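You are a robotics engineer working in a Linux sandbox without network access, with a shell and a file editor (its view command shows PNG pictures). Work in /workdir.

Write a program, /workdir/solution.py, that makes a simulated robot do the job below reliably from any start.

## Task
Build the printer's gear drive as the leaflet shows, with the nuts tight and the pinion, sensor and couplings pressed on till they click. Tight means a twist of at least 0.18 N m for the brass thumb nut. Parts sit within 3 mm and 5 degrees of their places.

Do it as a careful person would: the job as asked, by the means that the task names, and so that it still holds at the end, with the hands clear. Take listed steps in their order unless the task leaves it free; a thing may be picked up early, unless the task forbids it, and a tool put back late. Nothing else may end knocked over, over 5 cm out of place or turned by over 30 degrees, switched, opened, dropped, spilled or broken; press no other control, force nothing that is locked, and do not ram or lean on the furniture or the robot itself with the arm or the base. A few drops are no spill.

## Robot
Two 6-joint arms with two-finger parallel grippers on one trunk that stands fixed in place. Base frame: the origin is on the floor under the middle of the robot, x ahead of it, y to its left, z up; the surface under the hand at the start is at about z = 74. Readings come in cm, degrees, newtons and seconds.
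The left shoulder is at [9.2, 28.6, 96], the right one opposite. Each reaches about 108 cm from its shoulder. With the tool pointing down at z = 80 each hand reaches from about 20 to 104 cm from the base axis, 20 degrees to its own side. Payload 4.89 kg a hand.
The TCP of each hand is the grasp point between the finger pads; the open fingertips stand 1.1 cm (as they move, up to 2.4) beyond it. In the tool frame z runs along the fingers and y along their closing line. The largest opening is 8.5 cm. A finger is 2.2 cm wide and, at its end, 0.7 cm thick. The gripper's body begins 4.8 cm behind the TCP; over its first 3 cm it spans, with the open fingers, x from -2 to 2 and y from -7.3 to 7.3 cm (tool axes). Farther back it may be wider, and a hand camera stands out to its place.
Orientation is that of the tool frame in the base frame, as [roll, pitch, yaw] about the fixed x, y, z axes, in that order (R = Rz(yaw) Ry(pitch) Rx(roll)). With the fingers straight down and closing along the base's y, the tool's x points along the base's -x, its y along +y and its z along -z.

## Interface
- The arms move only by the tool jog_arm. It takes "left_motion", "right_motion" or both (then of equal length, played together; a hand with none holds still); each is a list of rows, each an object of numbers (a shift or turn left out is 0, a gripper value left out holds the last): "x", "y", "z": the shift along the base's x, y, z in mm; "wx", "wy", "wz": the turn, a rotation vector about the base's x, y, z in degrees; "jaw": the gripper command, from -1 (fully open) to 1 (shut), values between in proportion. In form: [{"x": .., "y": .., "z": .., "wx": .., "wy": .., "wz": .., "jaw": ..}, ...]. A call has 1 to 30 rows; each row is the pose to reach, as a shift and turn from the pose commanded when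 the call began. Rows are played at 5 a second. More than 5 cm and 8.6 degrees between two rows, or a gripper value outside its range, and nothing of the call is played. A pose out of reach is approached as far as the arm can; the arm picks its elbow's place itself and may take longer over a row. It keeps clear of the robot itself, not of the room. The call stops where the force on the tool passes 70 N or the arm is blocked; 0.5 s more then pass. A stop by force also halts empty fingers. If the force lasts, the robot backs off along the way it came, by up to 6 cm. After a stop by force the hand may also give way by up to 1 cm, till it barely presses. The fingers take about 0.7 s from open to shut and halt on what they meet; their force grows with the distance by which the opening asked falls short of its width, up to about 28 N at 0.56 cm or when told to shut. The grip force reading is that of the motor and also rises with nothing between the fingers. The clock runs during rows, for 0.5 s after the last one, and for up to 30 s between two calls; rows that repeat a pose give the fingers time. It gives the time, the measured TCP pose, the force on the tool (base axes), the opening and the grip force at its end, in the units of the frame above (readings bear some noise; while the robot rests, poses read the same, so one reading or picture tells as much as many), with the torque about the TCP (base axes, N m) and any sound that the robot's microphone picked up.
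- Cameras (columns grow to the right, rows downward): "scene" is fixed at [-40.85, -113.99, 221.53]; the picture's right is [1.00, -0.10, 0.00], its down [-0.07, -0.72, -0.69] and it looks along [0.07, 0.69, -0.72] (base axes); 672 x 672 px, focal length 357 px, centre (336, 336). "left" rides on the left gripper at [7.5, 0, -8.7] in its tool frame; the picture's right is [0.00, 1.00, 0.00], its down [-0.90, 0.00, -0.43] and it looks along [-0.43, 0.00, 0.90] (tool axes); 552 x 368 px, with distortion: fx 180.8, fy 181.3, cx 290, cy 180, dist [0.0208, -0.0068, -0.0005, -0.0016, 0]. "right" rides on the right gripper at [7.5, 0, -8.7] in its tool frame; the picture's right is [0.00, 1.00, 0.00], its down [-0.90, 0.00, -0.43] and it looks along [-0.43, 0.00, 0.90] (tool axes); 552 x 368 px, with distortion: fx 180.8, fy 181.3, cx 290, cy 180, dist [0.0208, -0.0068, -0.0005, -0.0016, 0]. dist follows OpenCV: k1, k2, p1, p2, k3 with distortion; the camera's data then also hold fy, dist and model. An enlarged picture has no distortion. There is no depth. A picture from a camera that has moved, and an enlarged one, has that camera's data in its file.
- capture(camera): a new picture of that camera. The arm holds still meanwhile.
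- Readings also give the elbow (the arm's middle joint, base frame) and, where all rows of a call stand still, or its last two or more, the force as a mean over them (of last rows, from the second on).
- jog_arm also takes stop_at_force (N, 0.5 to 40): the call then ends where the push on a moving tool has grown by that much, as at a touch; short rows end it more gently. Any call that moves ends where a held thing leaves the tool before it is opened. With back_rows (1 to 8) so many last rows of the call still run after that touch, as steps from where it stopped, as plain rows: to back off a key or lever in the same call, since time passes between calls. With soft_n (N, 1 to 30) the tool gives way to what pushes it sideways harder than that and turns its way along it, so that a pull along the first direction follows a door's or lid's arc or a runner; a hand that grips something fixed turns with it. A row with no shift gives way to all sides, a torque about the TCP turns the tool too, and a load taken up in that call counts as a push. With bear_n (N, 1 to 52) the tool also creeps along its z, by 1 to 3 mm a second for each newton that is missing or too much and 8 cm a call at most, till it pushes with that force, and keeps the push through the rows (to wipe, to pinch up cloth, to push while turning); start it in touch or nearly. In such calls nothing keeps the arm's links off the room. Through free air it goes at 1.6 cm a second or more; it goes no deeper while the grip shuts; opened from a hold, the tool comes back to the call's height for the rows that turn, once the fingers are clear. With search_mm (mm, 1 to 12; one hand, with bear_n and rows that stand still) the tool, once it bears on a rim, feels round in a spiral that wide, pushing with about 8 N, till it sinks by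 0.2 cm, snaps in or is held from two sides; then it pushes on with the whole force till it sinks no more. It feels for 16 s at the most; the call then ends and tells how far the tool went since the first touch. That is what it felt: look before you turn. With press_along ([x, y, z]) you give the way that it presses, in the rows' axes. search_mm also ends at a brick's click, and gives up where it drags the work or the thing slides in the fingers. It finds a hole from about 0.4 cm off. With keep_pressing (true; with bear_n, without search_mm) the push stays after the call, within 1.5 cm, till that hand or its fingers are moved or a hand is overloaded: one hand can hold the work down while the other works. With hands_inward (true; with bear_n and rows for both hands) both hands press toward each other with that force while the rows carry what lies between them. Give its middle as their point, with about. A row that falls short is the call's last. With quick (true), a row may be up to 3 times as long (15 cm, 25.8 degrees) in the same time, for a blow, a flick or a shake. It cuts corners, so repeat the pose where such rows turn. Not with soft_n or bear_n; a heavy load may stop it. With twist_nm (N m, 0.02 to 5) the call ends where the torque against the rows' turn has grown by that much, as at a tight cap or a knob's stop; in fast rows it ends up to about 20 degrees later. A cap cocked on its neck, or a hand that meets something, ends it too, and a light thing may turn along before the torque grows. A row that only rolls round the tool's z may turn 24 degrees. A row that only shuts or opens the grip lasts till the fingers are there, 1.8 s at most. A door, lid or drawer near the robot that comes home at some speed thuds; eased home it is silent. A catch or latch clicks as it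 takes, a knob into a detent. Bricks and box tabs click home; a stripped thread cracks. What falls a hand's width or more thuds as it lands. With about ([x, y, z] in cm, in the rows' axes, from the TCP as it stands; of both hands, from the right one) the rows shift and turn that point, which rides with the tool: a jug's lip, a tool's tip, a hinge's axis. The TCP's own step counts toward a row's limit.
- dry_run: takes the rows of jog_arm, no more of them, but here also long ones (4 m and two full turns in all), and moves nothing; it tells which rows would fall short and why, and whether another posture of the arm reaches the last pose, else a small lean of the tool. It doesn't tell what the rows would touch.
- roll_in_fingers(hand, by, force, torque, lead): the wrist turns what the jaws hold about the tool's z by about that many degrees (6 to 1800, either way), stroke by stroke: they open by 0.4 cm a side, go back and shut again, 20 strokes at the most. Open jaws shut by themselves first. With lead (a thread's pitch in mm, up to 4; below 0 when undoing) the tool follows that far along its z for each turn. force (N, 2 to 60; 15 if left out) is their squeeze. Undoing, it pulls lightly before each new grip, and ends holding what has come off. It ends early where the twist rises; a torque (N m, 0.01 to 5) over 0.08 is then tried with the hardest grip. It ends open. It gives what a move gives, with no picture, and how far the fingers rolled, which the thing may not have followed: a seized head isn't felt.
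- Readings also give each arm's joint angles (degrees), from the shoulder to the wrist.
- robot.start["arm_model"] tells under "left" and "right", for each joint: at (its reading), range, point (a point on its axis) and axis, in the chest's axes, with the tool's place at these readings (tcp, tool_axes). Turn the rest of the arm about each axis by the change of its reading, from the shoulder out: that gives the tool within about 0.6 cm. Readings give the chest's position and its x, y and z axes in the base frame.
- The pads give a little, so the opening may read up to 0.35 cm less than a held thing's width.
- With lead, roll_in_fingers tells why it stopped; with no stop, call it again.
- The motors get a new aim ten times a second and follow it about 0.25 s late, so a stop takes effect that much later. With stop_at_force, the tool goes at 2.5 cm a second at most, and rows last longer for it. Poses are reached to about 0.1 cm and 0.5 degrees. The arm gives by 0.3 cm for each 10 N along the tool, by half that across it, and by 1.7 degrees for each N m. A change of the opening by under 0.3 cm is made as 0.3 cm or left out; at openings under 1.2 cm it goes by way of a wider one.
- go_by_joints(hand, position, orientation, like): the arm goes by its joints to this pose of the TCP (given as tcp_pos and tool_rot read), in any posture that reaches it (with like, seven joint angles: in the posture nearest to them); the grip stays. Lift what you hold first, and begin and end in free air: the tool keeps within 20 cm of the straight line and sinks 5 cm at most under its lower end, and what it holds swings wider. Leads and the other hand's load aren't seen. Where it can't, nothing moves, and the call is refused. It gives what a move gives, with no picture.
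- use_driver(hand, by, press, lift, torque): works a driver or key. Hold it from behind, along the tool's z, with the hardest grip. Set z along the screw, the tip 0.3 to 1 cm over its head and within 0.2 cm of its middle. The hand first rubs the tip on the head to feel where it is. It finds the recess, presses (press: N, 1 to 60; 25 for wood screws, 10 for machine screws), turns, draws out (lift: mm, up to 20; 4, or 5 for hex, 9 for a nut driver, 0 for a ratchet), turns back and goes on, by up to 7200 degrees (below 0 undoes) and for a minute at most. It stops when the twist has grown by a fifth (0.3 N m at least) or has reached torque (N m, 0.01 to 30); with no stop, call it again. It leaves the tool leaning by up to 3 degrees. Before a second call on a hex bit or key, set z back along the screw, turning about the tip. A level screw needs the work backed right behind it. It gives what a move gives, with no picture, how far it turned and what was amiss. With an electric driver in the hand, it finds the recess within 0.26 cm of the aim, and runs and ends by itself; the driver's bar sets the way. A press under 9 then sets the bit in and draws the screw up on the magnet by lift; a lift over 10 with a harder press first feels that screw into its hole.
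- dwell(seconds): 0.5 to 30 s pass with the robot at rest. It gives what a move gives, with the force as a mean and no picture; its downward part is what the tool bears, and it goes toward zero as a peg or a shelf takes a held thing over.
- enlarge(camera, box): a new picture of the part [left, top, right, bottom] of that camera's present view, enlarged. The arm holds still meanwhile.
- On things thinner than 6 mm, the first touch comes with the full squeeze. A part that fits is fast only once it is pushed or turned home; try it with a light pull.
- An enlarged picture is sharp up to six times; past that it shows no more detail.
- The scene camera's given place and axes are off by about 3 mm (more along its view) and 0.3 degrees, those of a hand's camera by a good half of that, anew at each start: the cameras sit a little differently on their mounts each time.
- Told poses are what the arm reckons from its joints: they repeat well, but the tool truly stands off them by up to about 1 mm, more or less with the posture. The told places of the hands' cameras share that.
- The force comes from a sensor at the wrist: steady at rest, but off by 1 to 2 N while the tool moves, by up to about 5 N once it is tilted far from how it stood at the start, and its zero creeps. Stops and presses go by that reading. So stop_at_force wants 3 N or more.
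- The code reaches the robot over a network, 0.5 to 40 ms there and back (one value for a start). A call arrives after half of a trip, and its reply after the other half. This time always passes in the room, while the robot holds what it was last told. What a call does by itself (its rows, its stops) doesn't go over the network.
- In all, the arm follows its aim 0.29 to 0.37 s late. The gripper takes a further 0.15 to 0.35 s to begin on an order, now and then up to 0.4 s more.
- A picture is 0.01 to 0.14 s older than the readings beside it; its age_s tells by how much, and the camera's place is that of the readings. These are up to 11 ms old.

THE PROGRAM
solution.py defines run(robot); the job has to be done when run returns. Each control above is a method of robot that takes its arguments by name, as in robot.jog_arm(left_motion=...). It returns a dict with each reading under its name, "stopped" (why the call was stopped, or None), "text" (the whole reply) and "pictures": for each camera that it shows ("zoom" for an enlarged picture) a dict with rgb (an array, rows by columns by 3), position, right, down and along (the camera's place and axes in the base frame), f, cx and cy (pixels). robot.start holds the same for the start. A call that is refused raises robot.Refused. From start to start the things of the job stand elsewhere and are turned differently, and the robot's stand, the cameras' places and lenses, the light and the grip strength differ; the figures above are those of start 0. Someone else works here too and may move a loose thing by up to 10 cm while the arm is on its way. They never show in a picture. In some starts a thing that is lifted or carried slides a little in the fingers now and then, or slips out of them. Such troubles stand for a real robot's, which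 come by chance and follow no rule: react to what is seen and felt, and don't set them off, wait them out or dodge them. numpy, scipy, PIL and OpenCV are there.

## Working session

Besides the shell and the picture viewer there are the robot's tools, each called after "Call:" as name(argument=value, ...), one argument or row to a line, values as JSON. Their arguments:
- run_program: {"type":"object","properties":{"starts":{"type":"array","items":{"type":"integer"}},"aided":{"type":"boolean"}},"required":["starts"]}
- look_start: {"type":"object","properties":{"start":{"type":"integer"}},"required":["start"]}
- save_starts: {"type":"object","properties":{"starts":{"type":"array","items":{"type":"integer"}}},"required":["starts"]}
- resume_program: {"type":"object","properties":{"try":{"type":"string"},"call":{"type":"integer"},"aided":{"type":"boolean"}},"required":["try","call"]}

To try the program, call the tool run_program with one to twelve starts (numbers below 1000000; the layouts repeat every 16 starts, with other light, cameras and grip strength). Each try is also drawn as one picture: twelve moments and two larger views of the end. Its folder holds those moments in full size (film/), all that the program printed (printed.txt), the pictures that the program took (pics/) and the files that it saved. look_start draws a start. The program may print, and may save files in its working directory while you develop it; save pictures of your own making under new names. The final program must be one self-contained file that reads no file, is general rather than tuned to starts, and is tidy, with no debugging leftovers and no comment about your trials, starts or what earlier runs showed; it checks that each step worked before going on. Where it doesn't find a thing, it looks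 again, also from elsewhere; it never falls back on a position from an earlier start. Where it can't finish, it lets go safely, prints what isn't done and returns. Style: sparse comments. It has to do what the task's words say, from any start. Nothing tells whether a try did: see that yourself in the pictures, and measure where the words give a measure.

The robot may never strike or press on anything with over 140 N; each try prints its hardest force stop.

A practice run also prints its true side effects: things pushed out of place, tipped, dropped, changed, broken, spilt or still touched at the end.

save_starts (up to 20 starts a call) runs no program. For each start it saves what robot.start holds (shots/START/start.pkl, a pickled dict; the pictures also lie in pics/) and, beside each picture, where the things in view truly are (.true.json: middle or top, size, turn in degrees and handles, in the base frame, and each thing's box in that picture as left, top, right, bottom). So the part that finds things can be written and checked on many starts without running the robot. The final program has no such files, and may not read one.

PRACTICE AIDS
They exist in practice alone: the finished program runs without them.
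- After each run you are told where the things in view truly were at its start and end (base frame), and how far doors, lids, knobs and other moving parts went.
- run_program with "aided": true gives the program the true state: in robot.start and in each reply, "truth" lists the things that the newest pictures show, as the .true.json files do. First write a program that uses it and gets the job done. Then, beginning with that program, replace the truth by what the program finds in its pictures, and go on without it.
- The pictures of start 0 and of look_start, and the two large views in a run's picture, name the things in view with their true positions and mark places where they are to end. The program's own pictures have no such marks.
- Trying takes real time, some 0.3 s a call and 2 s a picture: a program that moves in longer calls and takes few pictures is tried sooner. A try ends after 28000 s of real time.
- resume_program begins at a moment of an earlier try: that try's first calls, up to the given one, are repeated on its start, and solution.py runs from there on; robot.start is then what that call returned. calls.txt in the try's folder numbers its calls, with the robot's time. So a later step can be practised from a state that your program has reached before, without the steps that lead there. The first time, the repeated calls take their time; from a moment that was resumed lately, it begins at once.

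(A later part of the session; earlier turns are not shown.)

```bash
cd /workdir && ls && ls src tmp runs && cat build.sh && wc -l src/*.py
```

```text
__pycache__
build.sh
pics
runs
shots
solution.py
src
start0
tmp
runs:
002_start1
003_start0
004_start0
005_start0
006_start1
006_start2
006_start3
006_start4
007_start10
007_start11
007_start12
007_start13
007_start14
007_start15
007_start5
007_start6
007_start7
007_start8
007_start9
008_start0
009_start29
009_start5

src:
a_geo.py
b_parts.py
c_see.py
d_hand.py

tmp:
a.png
b.png
ba.py
base.py
c.png
dev.py
e1.py
gears.png
l.png
leaf.png
m0.png
m1.png
m2.png
mont.py
plate.png
r0.png
r1.png
small.png
sv.py
t1.py
t2.py
t3.py
t4.py
#!/bin/bash
cd /workdir; cat src/[a-y]_*.py ${1:-src/z_run.py} > solution.py; python3 -m py_compile solution.py && wc -l solution.py
  195 src/a_geo.py
   50 src/b_parts.py
  105 src/c_see.py
  115 src/d_hand.py
  465 total
```

```bash
cd /workdir && cat src/a_geo.py src/b_parts.py
```

```text
"""Builds the printer's gear drive. Lengths are in cm, poses are 4x4 matrices in the base frame."""
import itertools

import cv2
import numpy as np
from scipy.spatial.transform import Rotation

X, Y, Z = np.eye(3)


def unit(v):
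    return v / (np.linalg.norm(v, axis=-1, keepdims=True) + 1e-12)


def turn(axis, degrees):
    return cv2.Rodrigues(np.radians(degrees) * np.asarray(axis, float))[0]


def rotvec(R):
    return Rotation.from_matrix(R).as_rotvec(degrees=True)


def angle(a, b):
    return np.degrees(np.arccos(np.clip(unit(a) @ unit(b), -1, 1)))


def swing(a, b):
    """The least turn that takes direction a to direction b."""
    axis = np.cross(a, b)
    if np.linalg.norm(axis) < 1e-6:
        axis = np.cross(a, X if abs(a[0]) < 0.9 else Y)
    return turn(unit(axis), angle(a, b))


def pose(R=np.eye(3), p=(0, 0, 0)):
    T = np.eye(4)
    T[:3, :3], T[:3, 3] = R, p
    return T


def inv(T):
    return pose(T[:3, :3].T, -T[:3, :3].T @ T[:3, 3])


def apply(T, points):
    return np.asarray(points, float) @ T[:3, :3].T + T[:3, 3]


def shifted(T, by):
    return pose(T[:3, :3], T[:3, 3] + by)


def nudged(T, step, pivot):
    """T turned about the pivot by step[:3] (radians) and shifted by step[3:]."""
    R = cv2.Rodrigues(np.array(step[:3], float))[0]
    return pose(R, pivot - R @ pivot + step[3:]) @ T


def spaced(a, b, gap):
    n = max(1, int(np.ceil(abs(b - a) / gap)))
    return a + (b - a) * (np.arange(n) + 0.5) / n


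def circle(n):
    a = (np.arange(n) + 0.5) * 2 * np.pi / n
    return np.c_[np.cos(a), np.sin(a), np.zeros(n)]


class Rod:
    """An upright cylinder, with or without teeth."""

    def __init__(self, r, z0, z1, x=0.0, y=0.0, teeth=False, rims=(True, True)):
        self.r, self.z0, self.z1, self.teeth, self.rims = r, z0, z1, teeth, rims
        self.middle = np.array([x, y, (z0 + z1) / 2])
        self.half = np.array([r, r, (z1 - z0) / 2])

    def distance(self, points):
        d = points - self.middle
        a, b = np.hypot(d[:, 0], d[:, 1]) - self.r, np.abs(d[:, 2]) - self.half[2]
        return np.hypot(np.maximum(a, 0), np.maximum(b, 0)) + np.minimum(np.maximum(a, b), 0)

    def hides(self, points, eye, grow):
        p, d = points - self.middle, eye - points + 1e-9
        r, h = self.r + grow - 0.1 * self.teeth, self.half[2] + grow
        a, b = (d[:, :2] ** 2).sum(1), (p[:, :2] * d[:, :2]).sum(1)
        disc = b * b - a * ((p[:, :2] ** 2).sum(1) - r * r)
        root = np.sqrt(np.maximum(disc, 0))
        t0, t1 = (-h - p[:, 2]) / d[:, 2], (h - p[:, 2]) / d[:, 2]
        near = np.maximum(np.maximum((-b - root) / a, np.minimum(t0, t1)), 0)
        return (disc > 0) & (near < np.minimum(np.minimum((root - b) / a, np.maximum(t0, t1)), 1))

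    def corners(self, gap=0.3):
        rim = circle(max(12, int(6.3 * self.r / gap))) * self.r + self.middle
        return np.r_[rim - Z * self.half[2], rim + Z * self.half[2]]

    def surface(self, gap):
        rings = [(self.r, z) for z in np.linspace(-1, 1, int(2 * self.half[2] / gap) + 2)]
        rings += [(r, z) for r in np.arange(self.r - gap, 0, -gap) for z in (-1, 1)]
        return np.concatenate([circle(int(6.3 * r / gap) + 3) * r + self.middle + Z * z * self.half[2] for r, z in rings])

    def edges(self, eye, gap):
        out = [ring_edges(self.middle + Z * self.half[2] * side, self.r - 0.09 * self.teeth, gap, self.teeth)
               for side, shown in zip((-1, 1), self.rims) if shown]
        away = (eye - self.middle) * [1, 1, 0]
        reach = np.linalg.norm(away)
        if reach > 1.5 * self.r:
            for side in (-1, 1):
                p = self.middle + turn(Z, side * np.degrees(np.arccos(self.r / reach))) @ away * self.r / reach
                steep = reach / np.linalg.norm(eye - self.middle)
                out.append(line_edges(p - Z * self.half[2], p + Z * self.half[2], gap / steep, self.teeth))
        return np.concatenate(out) if out else np.zeros((0, 7))


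class Block:
    def __init__(self, x0, x1, y0, y1, z0, z1):
        self.middle = np.array([x0 + x1, y0 + y1, z0 + z1]) / 2
        self.half = np.abs([x1 - x0, y1 - y0, z1 - z0]) / 2

    def distance(self, points):
        d = np.abs(points - self.middle) - self.half
        return np.sqrt((np.maximum(d, 0) ** 2).sum(1)) + np.minimum(d.max(1), 0)

    def hides(self, points, eye, grow):
        p, d = points - self.middle, eye - points + 1e-9
        t0, t1 = (-self.half - grow - p) / d, (self.half + grow - p) / d
        return np.maximum(np.minimum(t0, t1).max(1), 0) < np.minimum(np.maximum(t0, t1).min(1), 1)

    def corners(self):
        return np.array(list(itertools.product((-1, 1), repeat=3))) * self.half + self.middle

    def surface(self, gap):
        axes = [np.linspace(-1, 1, int(2 * h / gap) + 2) for h in self.half]
        grid = np.stack(np.meshgrid(*axes), -1).reshape(-1, 3)
        return grid[np.abs(grid).max(1) == 1] * self.half + self.middle

    def edges(self, eye, gap):
        c = self.corners()
        return np.concatenate([line_edges(c[i], c[i | bit], gap) for i in range(8) for bit in (1, 2, 4) if not i & bit])


def ring_edges(middle, r, gap, toothed=False):
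    """Edge samples are rows of point, direction and whether the edge is toothed."""
    c = circle(max(12, int(6.3 * r / gap)))
    return np.c_[c * r + middle, -c[:, 1], c[:, 0], c[:, 2], np.full(len(c), float(toothed))]


def line_edges(a, b, gap, toothed=False):
    a, b = np.array(a, float), np.array(b, float)
    t = spaced(0, 1, gap / np.linalg.norm(b - a))[:, None]
    return np.c_[a + t * (b - a), np.tile(unit(b - a), (len(t), 1)), np.full(len(t), float(toothed))]


class Shape:
    """Solids, with the marks (bores, holes, slots) that show on them."""

    def __init__(self, solids, marks=(), gap=0.15):
        self.solids, self.marks, self.gap = solids, list(marks), gap
        self.corners = np.concatenate([s.corners() for s in solids])
        self.middle = (self.corners.min(0) + self.corners.max(0)) / 2
        self.radius = np.linalg.norm(self.corners - self.middle, axis=1).max()
        self.height = self.corners[:, 2].max()


class Body:
    def __init__(self, shape, T):
        self.shape, self.T = shape, T

    @property
    def middle(self):
        return apply(self.T, self.shape.middle)

    @property
    def axis(self):
        return self.T[:3, 2]

    def corners(self):
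        return apply(self.T, self.shape.corners)

    def distance(self, points):
        local = apply(inv(self.T), points)
        return np.min([s.distance(local) for s in self.shape.solids], axis=0)

    def hides(self, points, eye, grow):
        back = inv(self.T)
        local, eye = apply(back, points), apply(back, eye)
        return np.any([s.hides(local, eye, grow) for s in self.shape.solids], axis=0)

    def edges(self, eye, covers=()):
        local_eye = apply(inv(self.T), eye)
        e = np.concatenate([s.edges(local_eye, self.shape.gap) for s in self.shape.solids] + self.shape.marks)
        points = apply(self.T, e[:, :3])
        seen = ~self.hides(points, eye, -0.012)
        for other in covers:
            seen &= ~other.hides(points, eye, 0.06)
        return points[seen], e[seen, 3:6] @ self.T[:3, :3].T, e[seen, 6] > 0


# The frame: x to its back, y to its left, z up from the plate. Pins are (x, y, height).
PLATE_OVER_TABLE = 2.9
PINS = {
    "pinion": (-3.81, 0.0, 1.42), "idler": (-3.36, 2.57, 2.65), "main": (-1.35, -2.07, 2.65),
    "drum": (3.8, -4.09, 4.15), "step": (0.26, -7.06, 2.65), "bridge": (-2.71, -4.99, 2.65),
    "reduction": (0.605, 4.01, 2.65), "clutch": (-4.06, 7.81, 2.65), "fuser": (2.71, 7.54, 4.15),
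    "relay": (-0.755, 6.92, 2.65), "left stud": (0.0, 10.65, 4.47), "back stud": (4.42, -10.26, 4.47),
    "front stud": (-4.42, -10.26, 4.47),
}
STUDS = ("left stud", "back stud", "front stud")
SHAFTS = ("fuser", "drum")
TAB = (5.08, 1.4)
LOWER, UPPER, GEAR_TOP = (0.0, 0.85), (0.95, 1.75), 2.7
SLEEVE_TOP, COVER_TOP = 2.8, 3.1


def bore(z, r=0.31, x=0.0, y=0.0):
    return ring_edges(np.array([x, y, z]), r, 0.1)


def outline(half_x, half_y, z):
    c = [(-half_x, -half_y, z), (half_x, -half_y, z), (half_x, half_y, z), (-half_x, half_y, z)]
    return [line_edges(c[i - 1], c[i], 0.12) for i in range(4)]


def gear(lower=None, upper=None, foot=0.6):
    solids = [Rod(lower, *LOWER, teeth=True) if lower else Rod(foot, 0, UPPER[0])]
    if upper:
        solids.append(Rod(upper, *UPPER, teeth=True))
    solids.append(Rod(0.6, UPPER[1] if upper else LOWER[1], GEAR_TOP))
    return Shape(solids, [bore(0), bore(GEAR_TOP)])


FRAME = Shape([Block(-7.2, 7.2, -12.5, 12.5, -0.3, 0), Block(TAB[0] - 0.25, TAB[0] + 0.25, TAB[1] - 0.7, TAB[1] + 0.7, 0, 0.5)]
              + [Rod(0.295, 0, h - 0.15, x, y) for x, y, h in PINS.values()],
              [bore(h, 0.19, x, y) for x, y, h in PINS.values()], 0.3)
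SHAPES = {
    "main": gear(2.5, 1.09), "step": gear(2.11, 1.42), "reduction": gear(2.5, 1.27), "drum": gear(2.7), "idler": gear(1.91),
    "bridge": gear(None, 2.32), "relay": gear(None, 2.08), "fuser": gear(None, 1.6), "clutch": gear(None, 1.52, 1.1),
    "pinion": Shape([Rod(0.89, 0, 0.82, teeth=True), Rod(0.6, 0.82, 2.2)], [bore(0), bore(2.2)], 0.12),
    "sensor": Shape([Block(-0.6, 0.6, -1.3, 1.3, 0, 1.42), Block(-0.6, 0.6, -1.3, -0.41, 1.42, 2.2),
                     Block(-0.6, 0.6, 0.41, 1.3, 1.42, 2.2)], outline(0.25, 0.7, 0)),
    "sleeve": Shape([Rod(0.705, 0, SLEEVE_TOP)], [bore(0, 0.325), bore(SLEEVE_TOP, 0.325)], 0.12),
    "nut": Shape([Rod(0.7, 0, 0.48), Rod(1.32, 0.48, 1.5)], [bore(0, 0.33), bore(1.5, 0.33)], 0.12),
    "coupling": Shape([Rod(0.9, 0, 1.4)], [bore(0)], 0.12),
    "cover": Shape([Block(-6, 6, -11.8, 11.8, 0, 0.3), Block(-1.39, -0.83, -2.6, 2.6, 0.3, 2.3)],
                   [bore(0.3, 0.36, *PINS[name][:2]) for name in STUDS + SHAFTS], 0.3),
}
```

```bash
cd /workdir && cat src/c_see.py src/d_hand.py tmp/dev.py tmp/e1.py tmp/sv.py
```

```text
class View:
    """An enlarged picture with its camera's pose (axes: right, down, along)."""

    def __init__(self, picture, T, covers=()):
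        self.rgb, self.T, self.covers = picture["rgb"], T, list(covers)
        self.f, self.centre = picture["f"], np.array([picture["cx"], picture["cy"]]) - 0.5
        self.size = np.array(self.rgb.shape[1::-1])
        self.blurs = {}

    @property
    def eye(self):
        return self.T[:3, 3]

    def project(self, points):
        d = (points - self.eye) @ self.T[:3, :3]
        return d[..., :2] / np.maximum(d[..., 2:], 0.1) * self.f + self.centre

    def scale(self, point):
        return self.f / max((point - self.eye) @ self.T[:3, 2], 1.0)

    def inside(self, pixels, border=2):
        return ((pixels > border) & (pixels < self.size - 1 - border)).all(-1)

    def ground(self, pixels, z):
        d = (np.asarray(pixels, float) - self.centre) / self.f
        rays = np.concatenate([d, np.ones_like(d[..., :1])], -1) @ self.T[:3, :3].T
        return self.eye + rays * (z - self.eye[2]) / np.minimum(rays[..., 2:], -0.02)

    def blurred(self, blur):
        level = max(0, int(round(2 * np.log2(max(blur, 0.1) / 0.8))))
        if level not in self.blurs:
            self.blurs[level] = cv2.GaussianBlur(self.rgb.astype(np.float32), (0, 0), 0.8 * 2 ** (level / 2))
        return self.blurs[level]

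    def sample(self, pixels, blur):
        return cv2.remap(self.blurred(blur), pixels.astype(np.float32), None, cv2.INTER_LINEAR, borderMode=cv2.BORDER_REPLICATE)


def match_edges(body, view, spread, covers=()):
    """Each shown edge point's place, the direction across it, the way to the picture's edge, its strength and weight."""
    points, along, toothed = body.edges(view.eye, list(covers) + view.covers)
    pixels = view.project(points)
    keep = view.inside(pixels, 4)
    points, along, toothed, pixels = points[keep], along[keep], toothed[keep], pixels[keep]
    across = unit(np.cross(along, points - view.eye))
    per_cm = (view.project(points + 0.01 * across) - pixels) * 100
    tangent = unit(view.project(points + 0.01 * along) - pixels)
    per_cm -= tangent * (per_cm * tangent).sum(1, keepdims=True)
    way, strength = np.zeros(len(points)), np.zeros(len(points))
    scale = view.scale(body.middle)
    for group, least in ((~toothed, 0.8 / scale), (toothed, max(0.8 / scale, 0.07))):
        if not group.any():
            continue
        blur = max(spread / 3, least)
        wide = max(spread, 1.5 * blur)
        steps = np.arange(-12, 13) * wide / 5
        line = pixels[group, None] + steps[:, None] * per_cm[group, None]
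        colours = view.sample(line, blur * scale)
        slope = np.linalg.norm(colours[:, 2:] - colours[:, :-2], axis=2) / (0.4 * wide) * max(blur, 1.3 / scale)
        steps = steps[1:-1]
        contrast = slope / (colours[:, 1:-1].mean(2) + 15)
        worth = contrast / (contrast + 0.1) * np.exp(-0.5 * (steps / wide) ** 2)
        worth[:, 1:-1] *= (slope[:, 1:-1] >= slope[:, 2:]) & (slope[:, 1:-1] >= slope[:, :-2])
        best = worth[:, 1:-1].argmax(1) + 1
        rows = np.arange(len(best))
        a, b, c = slope[rows, best - 1], slope[rows, best], slope[rows, best + 1]
        way[group] = steps[best] + np.clip(0.5 * (a - c) / np.minimum(a - 2 * b + c, -1e-6), -0.5, 0.5) * wide / 5
        strength[group] = (worth[rows, best] > 0) / (1 + (0.04 / (contrast[rows, best] + 1e-6)) ** 2)
    slack = np.where(toothed, max(spread, 0.1), max(spread, 1.2 / scale))
    return points, across, way, strength, slack


COARSE = (0.4, 0.3, 0.2, 0.14, 0.1, 0.07, 0.05, 0.035, 0.025)
FINE = COARSE[3:]


def edge_rows(body, view, spread, covers):
    points, across, way, strength, slack = match_edges(body, view, spread, covers)
    weight = np.sqrt(strength / (1 + (2 * way / slack) ** 2)) / slack / 4
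    return points, across * weight[:, None], way * weight


def fit(body, views, leeway, spreads=COARSE, covers=(), axes=np.eye(3)):
    """The body moved onto the pictures' edges. Leeway: expected error about (degrees) and along (cm) the axes."""
    stiff = np.kron(np.eye(2), axes.T) / np.r_[np.radians(leeway[:3]), leeway[3:]][:, None]
    body, moved = Body(body.shape, body.T), np.zeros(6)
    for spread in spreads:
        rows, gaps = [stiff], [-stiff @ moved]
        for view in views:
            points, across, way = edge_rows(body, view, spread, covers)
            rows.append(np.c_[np.cross(points - body.middle, across), across])
            gaps.append(way)
        step = np.linalg.lstsq(np.concatenate(rows), np.concatenate(gaps), rcond=None)[0]
        body.T = nudged(body.T, step, body.middle)
        moved += step
    return body


def edge_score(body, views, covers=(), spread=0.04):
    """The share of the body's edges that the pictures show."""
    found = [match_edges(body, view, spread, covers) for view in views]
    hits = np.concatenate([strength * np.exp(-0.5 * (way / slack) ** 2) for _, _, way, strength, slack in found])
    return hits.sum() / max(len(hits), 30)


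DOWN = np.diag([-1.0, 1.0, -1.0])
MOUNT = pose(np.c_[Y, unit(np.array([-0.902, 0, -0.431])), unit(np.array([-0.431, 0, 0.902]))], (7.5, 0, -8.7))
OPEN = 8.5


def tip_reach(width):
    """How far the fingertips stand beyond the TCP: they swing out on their links as they shut."""
    return 1.1 + 0.95 * (np.sqrt(5.715 ** 2 - (width / 2 - 0.49) ** 2) - 4.3)


def finger_blocks(width):
    tip, w = tip_reach(width), width / 2
    return [block for s in (-1, 1) for block in (Block(-1.1, 1.1, s * w, s * (w + 0.7), tip - 3.8, tip),
                                                 Block(-0.8, 0.8, s * (w + 0.7), s * (w + 1.35), tip - 3.8, tip - 0.6))]


def link_blocks(width):
    tip, w = tip_reach(width), width / 2
    return [block for s in (-1, 1) for block in (Block(-1.4, 1.4, s * w, s * (w + 3.0), tip - 5.6, tip - 3.8),
                                                 Block(-1.9, 1.9, s * min(w, 1.5), s * (6.2 + 0.26 * w), -7.8, tip - 5.6))]


PALM = [Block(-2, 2, -4.3, 4.3, -8.5, -4.8), Rod(3.9, -19, -8.3), Block(-5.8, -3.7, -1.8, 1.8, -11.4, -7.4),
        Block(3.7, 9.6, -2.2, 2.2, -11.8, -7.6)]


class Hand:
    def __init__(self, robot, side):
        self.robot, self.side = robot, side
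        self.sign = 1 if side == "left" else -1
        model = robot.start["arm_model"][side]
        chest = pose(np.array(robot.start["chest axes"]).T, robot.start["chest position"])
        self.used = [i for i, axis in enumerate(model["axis"]) if any(axis)]
        self.zero = np.array(model["at"])[self.used]
        self.limits = np.array(model["range"])[self.used]
        self.points = apply(chest, model["point"])[self.used]
        self.axes = unit(np.array(model["axis"])[self.used] @ chest[:3, :3].T)
        self.rest = chest @ pose(Rotation.from_matrix(np.array(model["tool_axes"]).T).as_matrix(), model["tcp"])
        self.lens_fix = np.eye(4)
        self.note(robot.start)

    def note(self, reply):
        def get(name):
            return reply[f"{self.side}_{name}"]

        self.T = pose(Rotation.from_euler("xyz", get("tool_rot"), degrees=True).as_matrix(), get("tcp_pos"))
        self.width, self.force, self.torque = get("width"), np.array(get("force")), np.array(get("torque"))
        self.joints = np.array(get("joint angles"))[self.used]
        self.reply = reply
        return reply

    def forward(self, joints):
        T, points, axes = np.eye(4), [], []
        for point, axis, by in zip(self.points, self.axes, joints - self.zero):
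            points.append(T[:3, :3] @ point + T[:3, 3])
            axes.append(T[:3, :3] @ axis)
            R = turn(axis, by)
            T = T @ pose(R, point - R @ point)
        return T @ self.rest, np.array(points), np.array(axes)

    def solve(self, T):
        """Joint angles for the pose, in the posture that the arm began in, or None."""
        joints = self.zero.copy()
        for _ in range(25):
            now, points, axes = self.forward(joints)
            error = np.r_[T[:3, 3] - now[:3, 3], 30 * cv2.Rodrigues(T[:3, :3] @ now[:3, :3].T)[0].ravel()]
            if np.abs(error).max() < 0.03:
                joints[5] = (joints[5] + 180) % 360 - 180
                margin = np.array([5, 5, 16, 5, 5, 10])
                within = (joints > self.limits[:, 0] + margin).all() and (joints < self.limits[:, 1] - margin).all()
                return joints if within and 25 < joints[4] < 155 else None
            J = np.r_[np.cross(axes, now[:3, 3] - points).T, 30 * axes.T]
            step = np.degrees(np.linalg.solve(J.T @ J + 0.5 * np.eye(6), J.T @ error))
            joints += step / max(1, np.abs(step[:5]).max() / 25)
        return None

    def jog(self, poses, width=None, **options):
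        jaw = {} if width is None else {"jaw": float(np.clip(1 - width / 4.25, -1, 1))}
        rows = []
        for T in poses:
            change = np.r_[10 * (T[:3, 3] - self.T[:3, 3]), rotvec(T[:3, :3] @ self.T[:3, :3].T)]
            rows.append(dict(zip(("x", "y", "z", "wx", "wy", "wz"), change.round(3).tolist()), **jaw))
        return self.note(self.robot.jog_arm(**{self.side + "_motion": rows}, **options))

    def move(self, T, width=None, step=3.5, **options):
        """Goes straight to the pose; false if something stopped it."""
        while True:
            spin = rotvec(T[:3, :3] @ self.T[:3, :3].T)
            way = T[:3, 3] - self.T[:3, 3]
            n = max(1, int(np.ceil(max(np.linalg.norm(way) / step, np.linalg.norm(spin) / min(7.0, 10 * step)))))
            shares = np.arange(1, min(n, 28) + 1) / n
            poses = [pose(turn(spin, t) @ self.T[:3, :3], self.T[:3, 3] + t * way) for t in shares]
            if self.jog(poses + poses[-1:] * 2, width, **options)["stopped"]:
                return False
            if n <= 28:
                return True

    def grip(self, width):
        return self.jog([self.T] * 6, width)

    def look(self, point, span):
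        """An enlarged picture that shows about span cm round the point."""
        d = apply(inv(self.T @ MOUNT), point)
        lens = self.robot.start["pictures"][self.side]
        size = np.array(lens["rgb"].shape[1::-1])
        depth = max(d[2], 1.0)
        half = np.clip(lens["f"] * span / depth * np.linalg.norm(d) / depth / size[1], 1 / 6, 1) * size / 2
        middle = np.clip(d[:2] / depth * lens["f"] + [lens["cx"], lens["cy"]], half, size - half)
        box = np.r_[middle - half, middle + half].round().astype(int).tolist()
        picture = self.robot.enlarge(camera=self.side, box=box)["pictures"]["zoom"]
        told = Rotation.from_matrix(np.c_[picture["right"], picture["down"], picture["along"]]).as_matrix()
        gripper = Body(Shape(finger_blocks(self.width) + link_blocks(self.width) + PALM[:1]), self.T)
        return View(picture, pose(told, picture["position"]) @ self.lens_fix, [gripper])
import sys,glob,pickle,os
import numpy as np, cv2
np.set_printoptions(precision=3,suppress=True,linewidth=170)
for f in sorted(glob.glob('/workdir/src/[a-y]_*.py')): exec(compile(open(f).read(),f,'exec'))
def camT(p):
    M=np.c_[p['right'],p['down'],p['along']]; u,_,v=np.linalg.svd(M); return pose(u@v,p['position'])
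def V(p): return View(p,camT(p))
def draw(view,bodies,k=1,crop=None,col=(0,0,255),covers=()):
    im=cv2.resize(view.rgb[:,:,::-1],None,fx=k,fy=k,interpolation=cv2.INTER_CUBIC).copy()
    for b in bodies:
        P,_,t=b.edges(view.eye,list(covers)+view.covers)
        for q,tt in zip((view.project(P)+0.5)*k-0.5,t):
            if abs(q).max()<1e4: cv2.circle(im,(int(q[0]*16),int(q[1]*16)),14,(255,0,255) if tt else col,-1,cv2.LINE_AA,4)
    if crop:
        c=(view.project(bodies[0].middle)+.5)*k; h=crop*view.scale(bodies[0].middle)*k
        im=cv2.resize(cv2.getRectSubPix(im,(int(2*h),int(2*h)),(float(c[0]),float(c[1]))),(240,240),interpolation=cv2.INTER_AREA)
    return im[::-1,::-1].copy()
def sheet(ims,n,f):
    h=max(i.shape[0] for i in ims); w=max(i.shape[1] for i in ims)
    ims=[cv2.copyMakeBorder(i,0,h-i.shape[0],0,w-i.shape[1],0) for i in ims]
    while len(ims)%n: ims.append(np.zeros_like(ims[0]))
    cv2.imwrite('/workdir/tmp/'+f,np.vstack([np.hstack(ims[i:i+n]) for i in range(0,len(ims),n)]))
def label(im,t):
    for i,l in enumerate(str(t).split('\n')): cv2.putText(im,l,(3,14+15*i),0,.45,(0,0,0),3); cv2.putText(im,l,(3,14+15*i),0,.45,(0,255,255),1)
    return im


import pickle
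def aimed(point, dist, yaw, tilt=0, side=0, back=12):
    R = turn(Z, yaw) @ turn(Y, -tilt) @ turn(X, side) @ DOWN
    ray = R @ turn(Y, -back) @ Z
    return pose(R, point - ray * dist - R @ MOUNT[:3, 3])

def run(robot):
    L, Rr = Hand(robot, "left"), Hand(robot, "right")
    y = [t for t in robot.start["truth"] if t["name"] == "drum gear"][0]["centre"] if isinstance(robot.start["truth"], list) else None
    F = np.array([y[0] + 8.9, y[1] - 20.7, 76.9])
    out = []
    for h, other in ((L, Rr), (Rr, L)):
        other.move(pose(DOWN, (50, other.sign * 48, 104)))
        for a in ((0, 0, 0), (0, 20, 0), (45, 0, 0), (90, 0, 0), (90, 0, 20), (45, 15, 0), (0, 0, 20), (0, 0, -20), (-45, 15, 0), (-45, 0, 0), (-90, 0, 0), (-90, 0, -20), (0, 10, 0)):
            T = aimed(F, 24, *a)
            q = h.solve(T)
            if q is None:
                print("skip", h.side, a); continue
            ok = h.move(T); T1 = h.T
            h.note(robot.dwell(seconds=0.5))
            v = h.look(F, 20)
            m = inv(h.T) @ v.T
            print(h.side, a, ok, (T1[:3, 3] - T[:3, 3]).round(2), (h.T[:3, 3] - T[:3, 3]).round(2), rotvec(h.T[:3, :3] @ T[:3, :3].T).round(1), (q - h.joints).round(1), m[:3, 3].round(2), rotvec(MOUNT[:3, :3].T @ m[:3, :3]).round(2))
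            out.append((h.side, a, h.T, dict(rgb=v.rgb, f=v.f, cx=v.centre[0] + .5, cy=v.centre[1] + .5), v.T, h.joints))
    pickle.dump((F, out), open("cal.pkl", "wb"))
import pickle,glob
def load(s):
    return pickle.load(open(sorted(glob.glob(f'/workdir/runs/00[567]_start{s}/survey.pkl'))[-1],'rb'))
import numpy as np, cv2
def ortho(pics,x0,x1,y0,y1,z,res):
    xs=np.arange(x1,x0,-res); ys=np.arange(y1,y0,-res)
    X,Y=np.meshgrid(xs,ys,indexing='ij'); P=np.stack([X,Y,np.full_like(X,z)],-1)
    out=np.zeros(X.shape+(3,),np.uint8); best=np.full(X.shape,1e9)
    for p in pics:
        d=P-p['position']; Z=d@p['along']; u=(d@p['right'])/Z*p['f']+p['cx']; v=(d@p['down'])/Z*p['f']+p['cy']
        h,w=p['rgb'].shape[:2]
        im=cv2.remap(p['rgb'],u.astype('f4'),v.astype('f4'),cv2.INTER_LINEAR)
        c=np.hypot(d[...,0],d[...,1]); ok=(u>0)&(v>0)&(u<w-1)&(v<h-1)&(c<best-1e-3)
        out[ok]=im[ok]; best[ok]=c[ok]
    return out[:,:,::-1].copy()
YO={0:0,1:-15,2:-10,3:-10,4:-5,5:-10,6:-5,7:-5,8:-15,9:-15,10:-15,11:0,12:-10,13:-10,14:-15,15:-10}
XO={s:5*(s in(10,12)) for s in range(16)}
```

View /workdir/start0/pics/000_scene.png

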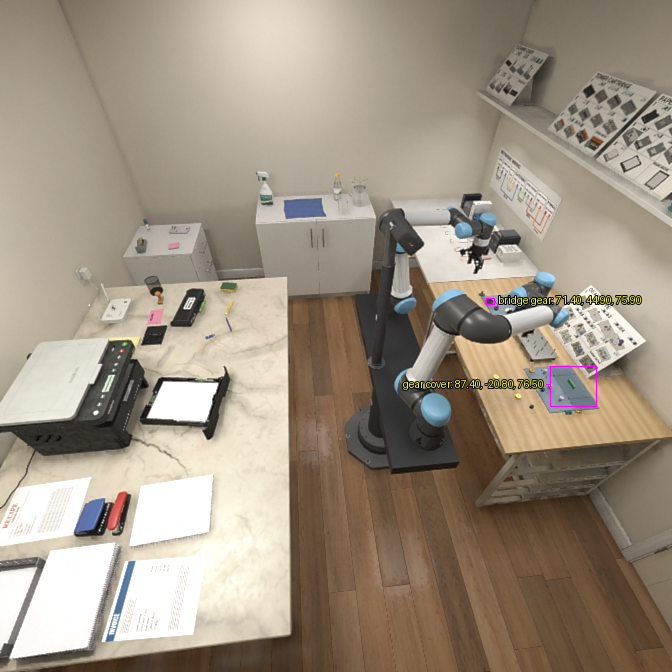

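```bash
cd /workdir && cat runs/009_start5/printed.txt | head -40; ls runs/009_start5 runs/009_start5/pics | head -30; cat tmp/ba.py; cat tmp/t4.py
```

```text
skip left (0, 0, 0)
left (0, 20, 0) True [-0.03  0.01  0.04] [-0.03  0.04  0.03] [0.1 0.1 0.1] [-0.  -0.1  0.1  0.3 -0.1 -0.2] [ 7.41 -0.06 -8.65] [ 0.28 -0.04 -0.1 ]
left (45, 0, 0) True [-0.02 -0.01 -0.12] [-0.02 -0.02 -0.1 ] [ 0.3 -0.1  0. ] [-0.1  0.1 -0.2 -0.1 -0.3 -0.1] [ 7.45 -0.11 -8.7 ] [ 0.29  0.07 -0.  ]
left (90, 0, 0) True [ 0.07 -0.06  0.07] [ 0.07 -0.06  0.08] [-0.1 -0.2 -0.1] [-0.  -0.   0.1 -0.1 -0.   0.1] [ 7.56 -0.09 -8.69] [0.16 0.21 0.1 ]
skip left (90, 0, 20)
left (45, 15, 0) True [-0.03  0.01 -0.03] [-0.03  0.02 -0.04] [-0.1  0.   0.1] [ 0.   0.1 -0.2 -0.2  0.  -0.1] [ 7.48 -0.13 -8.67] [0.22 0.05 0.02]
skip left (0, 0, 20)
left (0, 0, -20) True [-0.05  0.05  0.04] [-0.05  0.04  0.06] [-0.  -0.3 -0.2] [ 0.   0.2 -0.4 -0.4 -0.1  0.3] [ 7.4  -0.03 -8.66] [ 0.24 -0.08 -0.1 ]
left (-45, 15, 0) True [ 0.05 -0.02  0.03] [ 0.05 -0.02  0.02] [0.1 0.2 0.3] [ 0.  -0.2  0.4  0.4 -0.  -0.3] [ 7.41  0.08 -8.64] [ 0.12 -0.17 -0.15]
skip left (-45, 0, 0)
left (-90, 0, 0) True [-0.04  0.04 -0.05] [-0.04  0.04 -0.04] [ 0.   0.1 -0. ] [ 0.   0.  -0.   0.1 -0.   0. ] [ 7.45  0.13 -8.68] [-0.03 -0.17 -0.06]
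skip left (-90, 0, -20)
left (0, 10, 0) True [0.03 0.   0.03] [ 0.03 -0.01  0.01] [ 0.1 -0.  -0.2] [-0.1 -0.1  0.1 -0.  -0.1  0.1] [ 7.44 -0.07 -8.65] [ 0.21 -0.1  -0.07]
right (0, 0, 0) True [ 0.06 -0.04  0.05] [ 0.07 -0.07  0.02] [ 0.   0.1 -0.1] [ 0.  -0.2  0.5  0.3  0.   0. ] [ 7.56  0.03 -8.71] [ 0.25 -0.08 -0.07]
right (0, 20, 0) True [-0.07  0.04 -0.04] [-0.06  0.04 -0.05] [-0.2 -0.2  0.2] [-0.1  0.  -0.2 -0.3 -0.1  0.2] [ 7.56  0.01 -8.73] [ 0.26 -0.05 -0.05]
right (45, 0, 0) True [ 0.07  0.02 -0.01] [0.07 0.02 0.01] [-0.2 -0.2  0. ] [-0.  -0.   0.1 -0.1 -0.3 -0. ] [ 7.55  0.05 -8.69] [ 0.3   0.09 -0.  ]
right (90, 0, 0) True [-0.07  0.01  0.05] [-0.07 -0.    0.04] [-0.1  0.1 -0.1] [-0.1  0.1 -0.   0.2 -0.1 -0.1] [ 7.52  0.03 -8.7 ] [0.16 0.21 0.03]
skip right (90, 0, 20)
right (45, 15, 0) True [ 0.01  0.02 -0.04] [ 0.01  0.03 -0.04] [0.1 0.1 0.3] [ 0.1 -0.  -0.   0.   0.3  0.2] [ 7.57  0.06 -8.7 ] [0.25 0.04 0.08]
right (0, 0, 20) True [-0.   -0.06  0.02] [-0.01 -0.05  0.02] [-0.1 -0.2 -0.2] [-0.   0.2 -0.4 -0.5 -0.1 -0.2] [ 7.56  0.01 -8.68] [ 0.22 -0.09  0.04]
skip right (0, 0, -20)
right (-45, 15, 0) True [ 0.04  0.04 -0.02] [ 0.05  0.03 -0.03] [ 0.2  0.2 -0. ] [ 0.  -0.1  0.3  0.3  0.3 -0. ] [ 7.54 -0.04 -8.72] [ 0.16 -0.18 -0.09]
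right (-45, 0, 0) True [-0.05 -0.05  0.01] [-0.05 -0.04  0.01] [ 0.1 -0.1 -0. ] [ 0.   0.3 -0.5 -0.3  0.1  0. ] [ 7.57 -0.01 -8.7 ] [ 0.14 -0.2  -0.11]
right (-90, 0, 0) True [-0.01  0.01  0.  ] [-0.01  0.01 -0.01] [-0.1 -0.  -0. ] [-0.1 -0.   0.   0.  -0.1  0. ] [ 7.48 -0.08 -8.71] [ 0.01 -0.16 -0.1 ]
skip right (-90, 0, -20)
right (0, 10, 0) True [0.04 0.01 0.02] [0.04 0.   0.02] [-0.1  0.2  0.1] [ 0.1 -0.1  0.4  0.4  0.   0.1] [ 7.58  0.   -8.71] [ 0.22 -0.05 -0.02]
runs/009_start5:
cal.pkl
calls.txt
film
film.png
pics
printed.txt
solution.py

runs/009_start5/pics:
000_left.json
000_left.png
000_right.json
000_right.png
000_scene.json
000_scene.png
005_zoom.json
005_zoom.png
008_zoom.json
008_zoom.png
012_zoom.json
012_zoom.png
015_zoom.json
015_zoom.png
019_zoom.json
019_zoom.png
022_zoom.json
022_zoom.png
026_zoom.json
026_zoom.png
from dev import *
def ba(build,par,sets,sig=0.3,spreads=(0.15,0.1,0.07,0.05,0.04,0.03,0.025,0.025),lee=(3,3,3,.5,.5,.5)):
    """sets: list of [T, views]; each has its own pose."""
    names=list(par); x=np.array([par[k] for k in names],float); x0=x.copy(); n=len(x)
    mk=lambda x: build(dict(zip(names,x)))
    moved=np.zeros((len(sets),6)); st=1/np.r_[np.radians(lee[:3]),lee[3:]]
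    for sp in spreads:
        sh=mk(x); pert=[mk(x+1e-5*np.eye(n)[i]) for i in range(n)]
        N=n+6*len(sets); H=np.zeros((N,N)); g=np.zeros(N)
        H[:n,:n]+=np.eye(n)/sig**2; g[:n]-=(x-x0)/sig**2
        for si,s in enumerate(sets):
            b=Body(sh,s[0]); ix=np.r_[np.arange(n),n+6*si+np.arange(6)]
            H[ix[n:],ix[n:]]+=st**2; g[ix[n:]]-=st**2*moved[si]
            for v in s[1]:
                P,A,w=edge_rows(b,v,sp,())
                if not len(P): continue
                le=apply(inv(b.T),v.eye)
                al=lambda q: apply(b.T,np.concatenate([k.edges(le,q.gap) for k in q.solids]+q.marks)[:,:3])
                P0=al(sh)
                from scipy.spatial import cKDTree
                idx=cKDTree(P0).query(P)[1]
                J=np.zeros((len(P),n))
                for i,q in enumerate(pert):
                    P1=al(q)
                    if P1.shape==P0.shape: J[:,i]=((P1-P0)[idx]*A).sum(1)/1e-5
                J=np.c_[J,np.cross(P-b.middle,A),A]
                H[np.ix_(ix,ix)]+=J.T@J; g[ix]+=J.T@w
        d=np.linalg.solve(H,g); x+=d[:n]
        for si,s in enumerate(sets):
            s[0]=nudged(s[0],d[n+6*si:n+6*si+6],Body(sh,s[0]).middle); moved[si]+=d[n+6*si:n+6*si+6]
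    return dict(zip(names,np.round(x,3).tolist())),mk(x)
from ba import *
from sv import *
m=pickle.load(open('../runs/008_start0/meas.pkl','rb'))
def O(r,z,x=0,y=0): return ring_edges(np.array([x,y,z]),r,.1)
ims=[]
def go(f,par,T,names,lee,extra=(),crop=2):
    vs=[V(m[n]) for n in names]
    sets=[[fit(Body(f(par),T),[v],lee).T,[v]] for v in vs]+list(extra)
    par,sh=ba(f,par,sets,lee=lee); print(par)
    for s in sets[:len(vs)]: ims.append(draw(s[1][0],[Body(sh,s[0])])); print('  ',s[0][:3,3],s[0][:3,2])
    return sh
def sensor(p):
    w,d=1.3,.6
    sl=[line_edges((a*p['sd'],-p['sw'],0),(a*p['sd'],p['sw'],0),.1) for a in(-1,1)]+[line_edges((-p['sd'],a*p['sw'],0),(p['sd'],a*p['sw'],0),.1) for a in(-1,1)]
    return Shape([Block(-p['d'],p['d'],-w,w,0,p['h']),Block(-p['d'],p['d'],-w,-p['g'],p['h'],p['H']),Block(-p['d'],p['d'],p['g'],w,p['h'],p['H'])],sl)
ax=unit(np.array([-.05,-.94,-.33])); yy=unit(np.array([1,-.06,0])); R=np.c_[np.cross(yy,ax),np.cross(ax,np.cross(yy,ax)),ax]
go(sensor,dict(d=.6,h=1.4,H=2.2,g=.4,sd=.25,sw=.7),pose(R,np.array([77.4,-35.1,75])-ax*1.1),['sensor','sensor2'],(8,8,8,.3,.3,.1))
pin=lambda p: Shape([Rod(p['r'],0,p['a'],teeth=True),Rod(p['h'],p['a'],2.2)],[O(.3,2.2)])
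ax=unit(np.array([-.9,.4,-.12])); go(pin,dict(r=.85,a=.8,h=.55),pose(swing(Z,ax),np.array([82.4,-35.3,74.7])-ax*1.1),['pinion','sensor'],(8,8,8,.3,.3,.1))
go(lambda p: Shape([Rod(.9,0,p['a'])]),dict(a=1.2),pose(p=(61.7,-30.3,74)),['coupling','coupling2'],(1,1,1,.3,.3,.1))
go(lambda p: Shape([Rod(p['r'],p['a'],1.5)],[O(p['b'],1.5)]),dict(a=.3,r=1.3,b=.3),pose(p=(57.7,-24.2,74)),['nut'],(1,1,1,.3,.3,.1))
go(lambda p: Shape([Rod(p['r'],0,2.8)],[O(p['b'],2.8)]),dict(r=.7,b=.33),pose(p=(76.7,-28.4,74.6)),['sleeve'],(1,1,1,.3,.3,.1))
H=[(0,10.647),(2.71,7.54),(3.8,-4.09),(4.43,-10.26),(-4.41,-10.26)]
def cover(p):
    return Shape([Block(-6,6,-11.8,11.8,0,p['t']),Block(p['x']-p['w'],p['x']+p['w'],p['y']-p['l'],p['y']+p['l'],p['t'],p['H'])],[O(p['r'],p['t'],x+p['ox'],y+p['oy']) for x,y in H],.25)
par=dict(t=.3,x=-1.1,y=0,w=.3,l=2.5,H=2.3,r=.38,ox=0,oy=0); ex=[]
for s in (0,3,5,6,8,9,11,13,15):
    o,t=load(s)
    for k in ('R0','R1'):
        vs=[V(p) for p in o[k]['zoom']]
        ex.append([fit(Body(cover(par),pose(p=(87.4,-20.8+YO[s],75.4))),vs,(.3,.3,1,.3,.3,.15)).T,vs])
sh=go(cover,par,pose(p=(87.4,-20.8,75.4)),['handle'],(.3,.3,1,.3,.3,.15),ex)
ims+=[draw(v,[Body(sh,ex[0][0])]) for v in ex[0][1][2:]]
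sheet(ims,4,'a.png')
```

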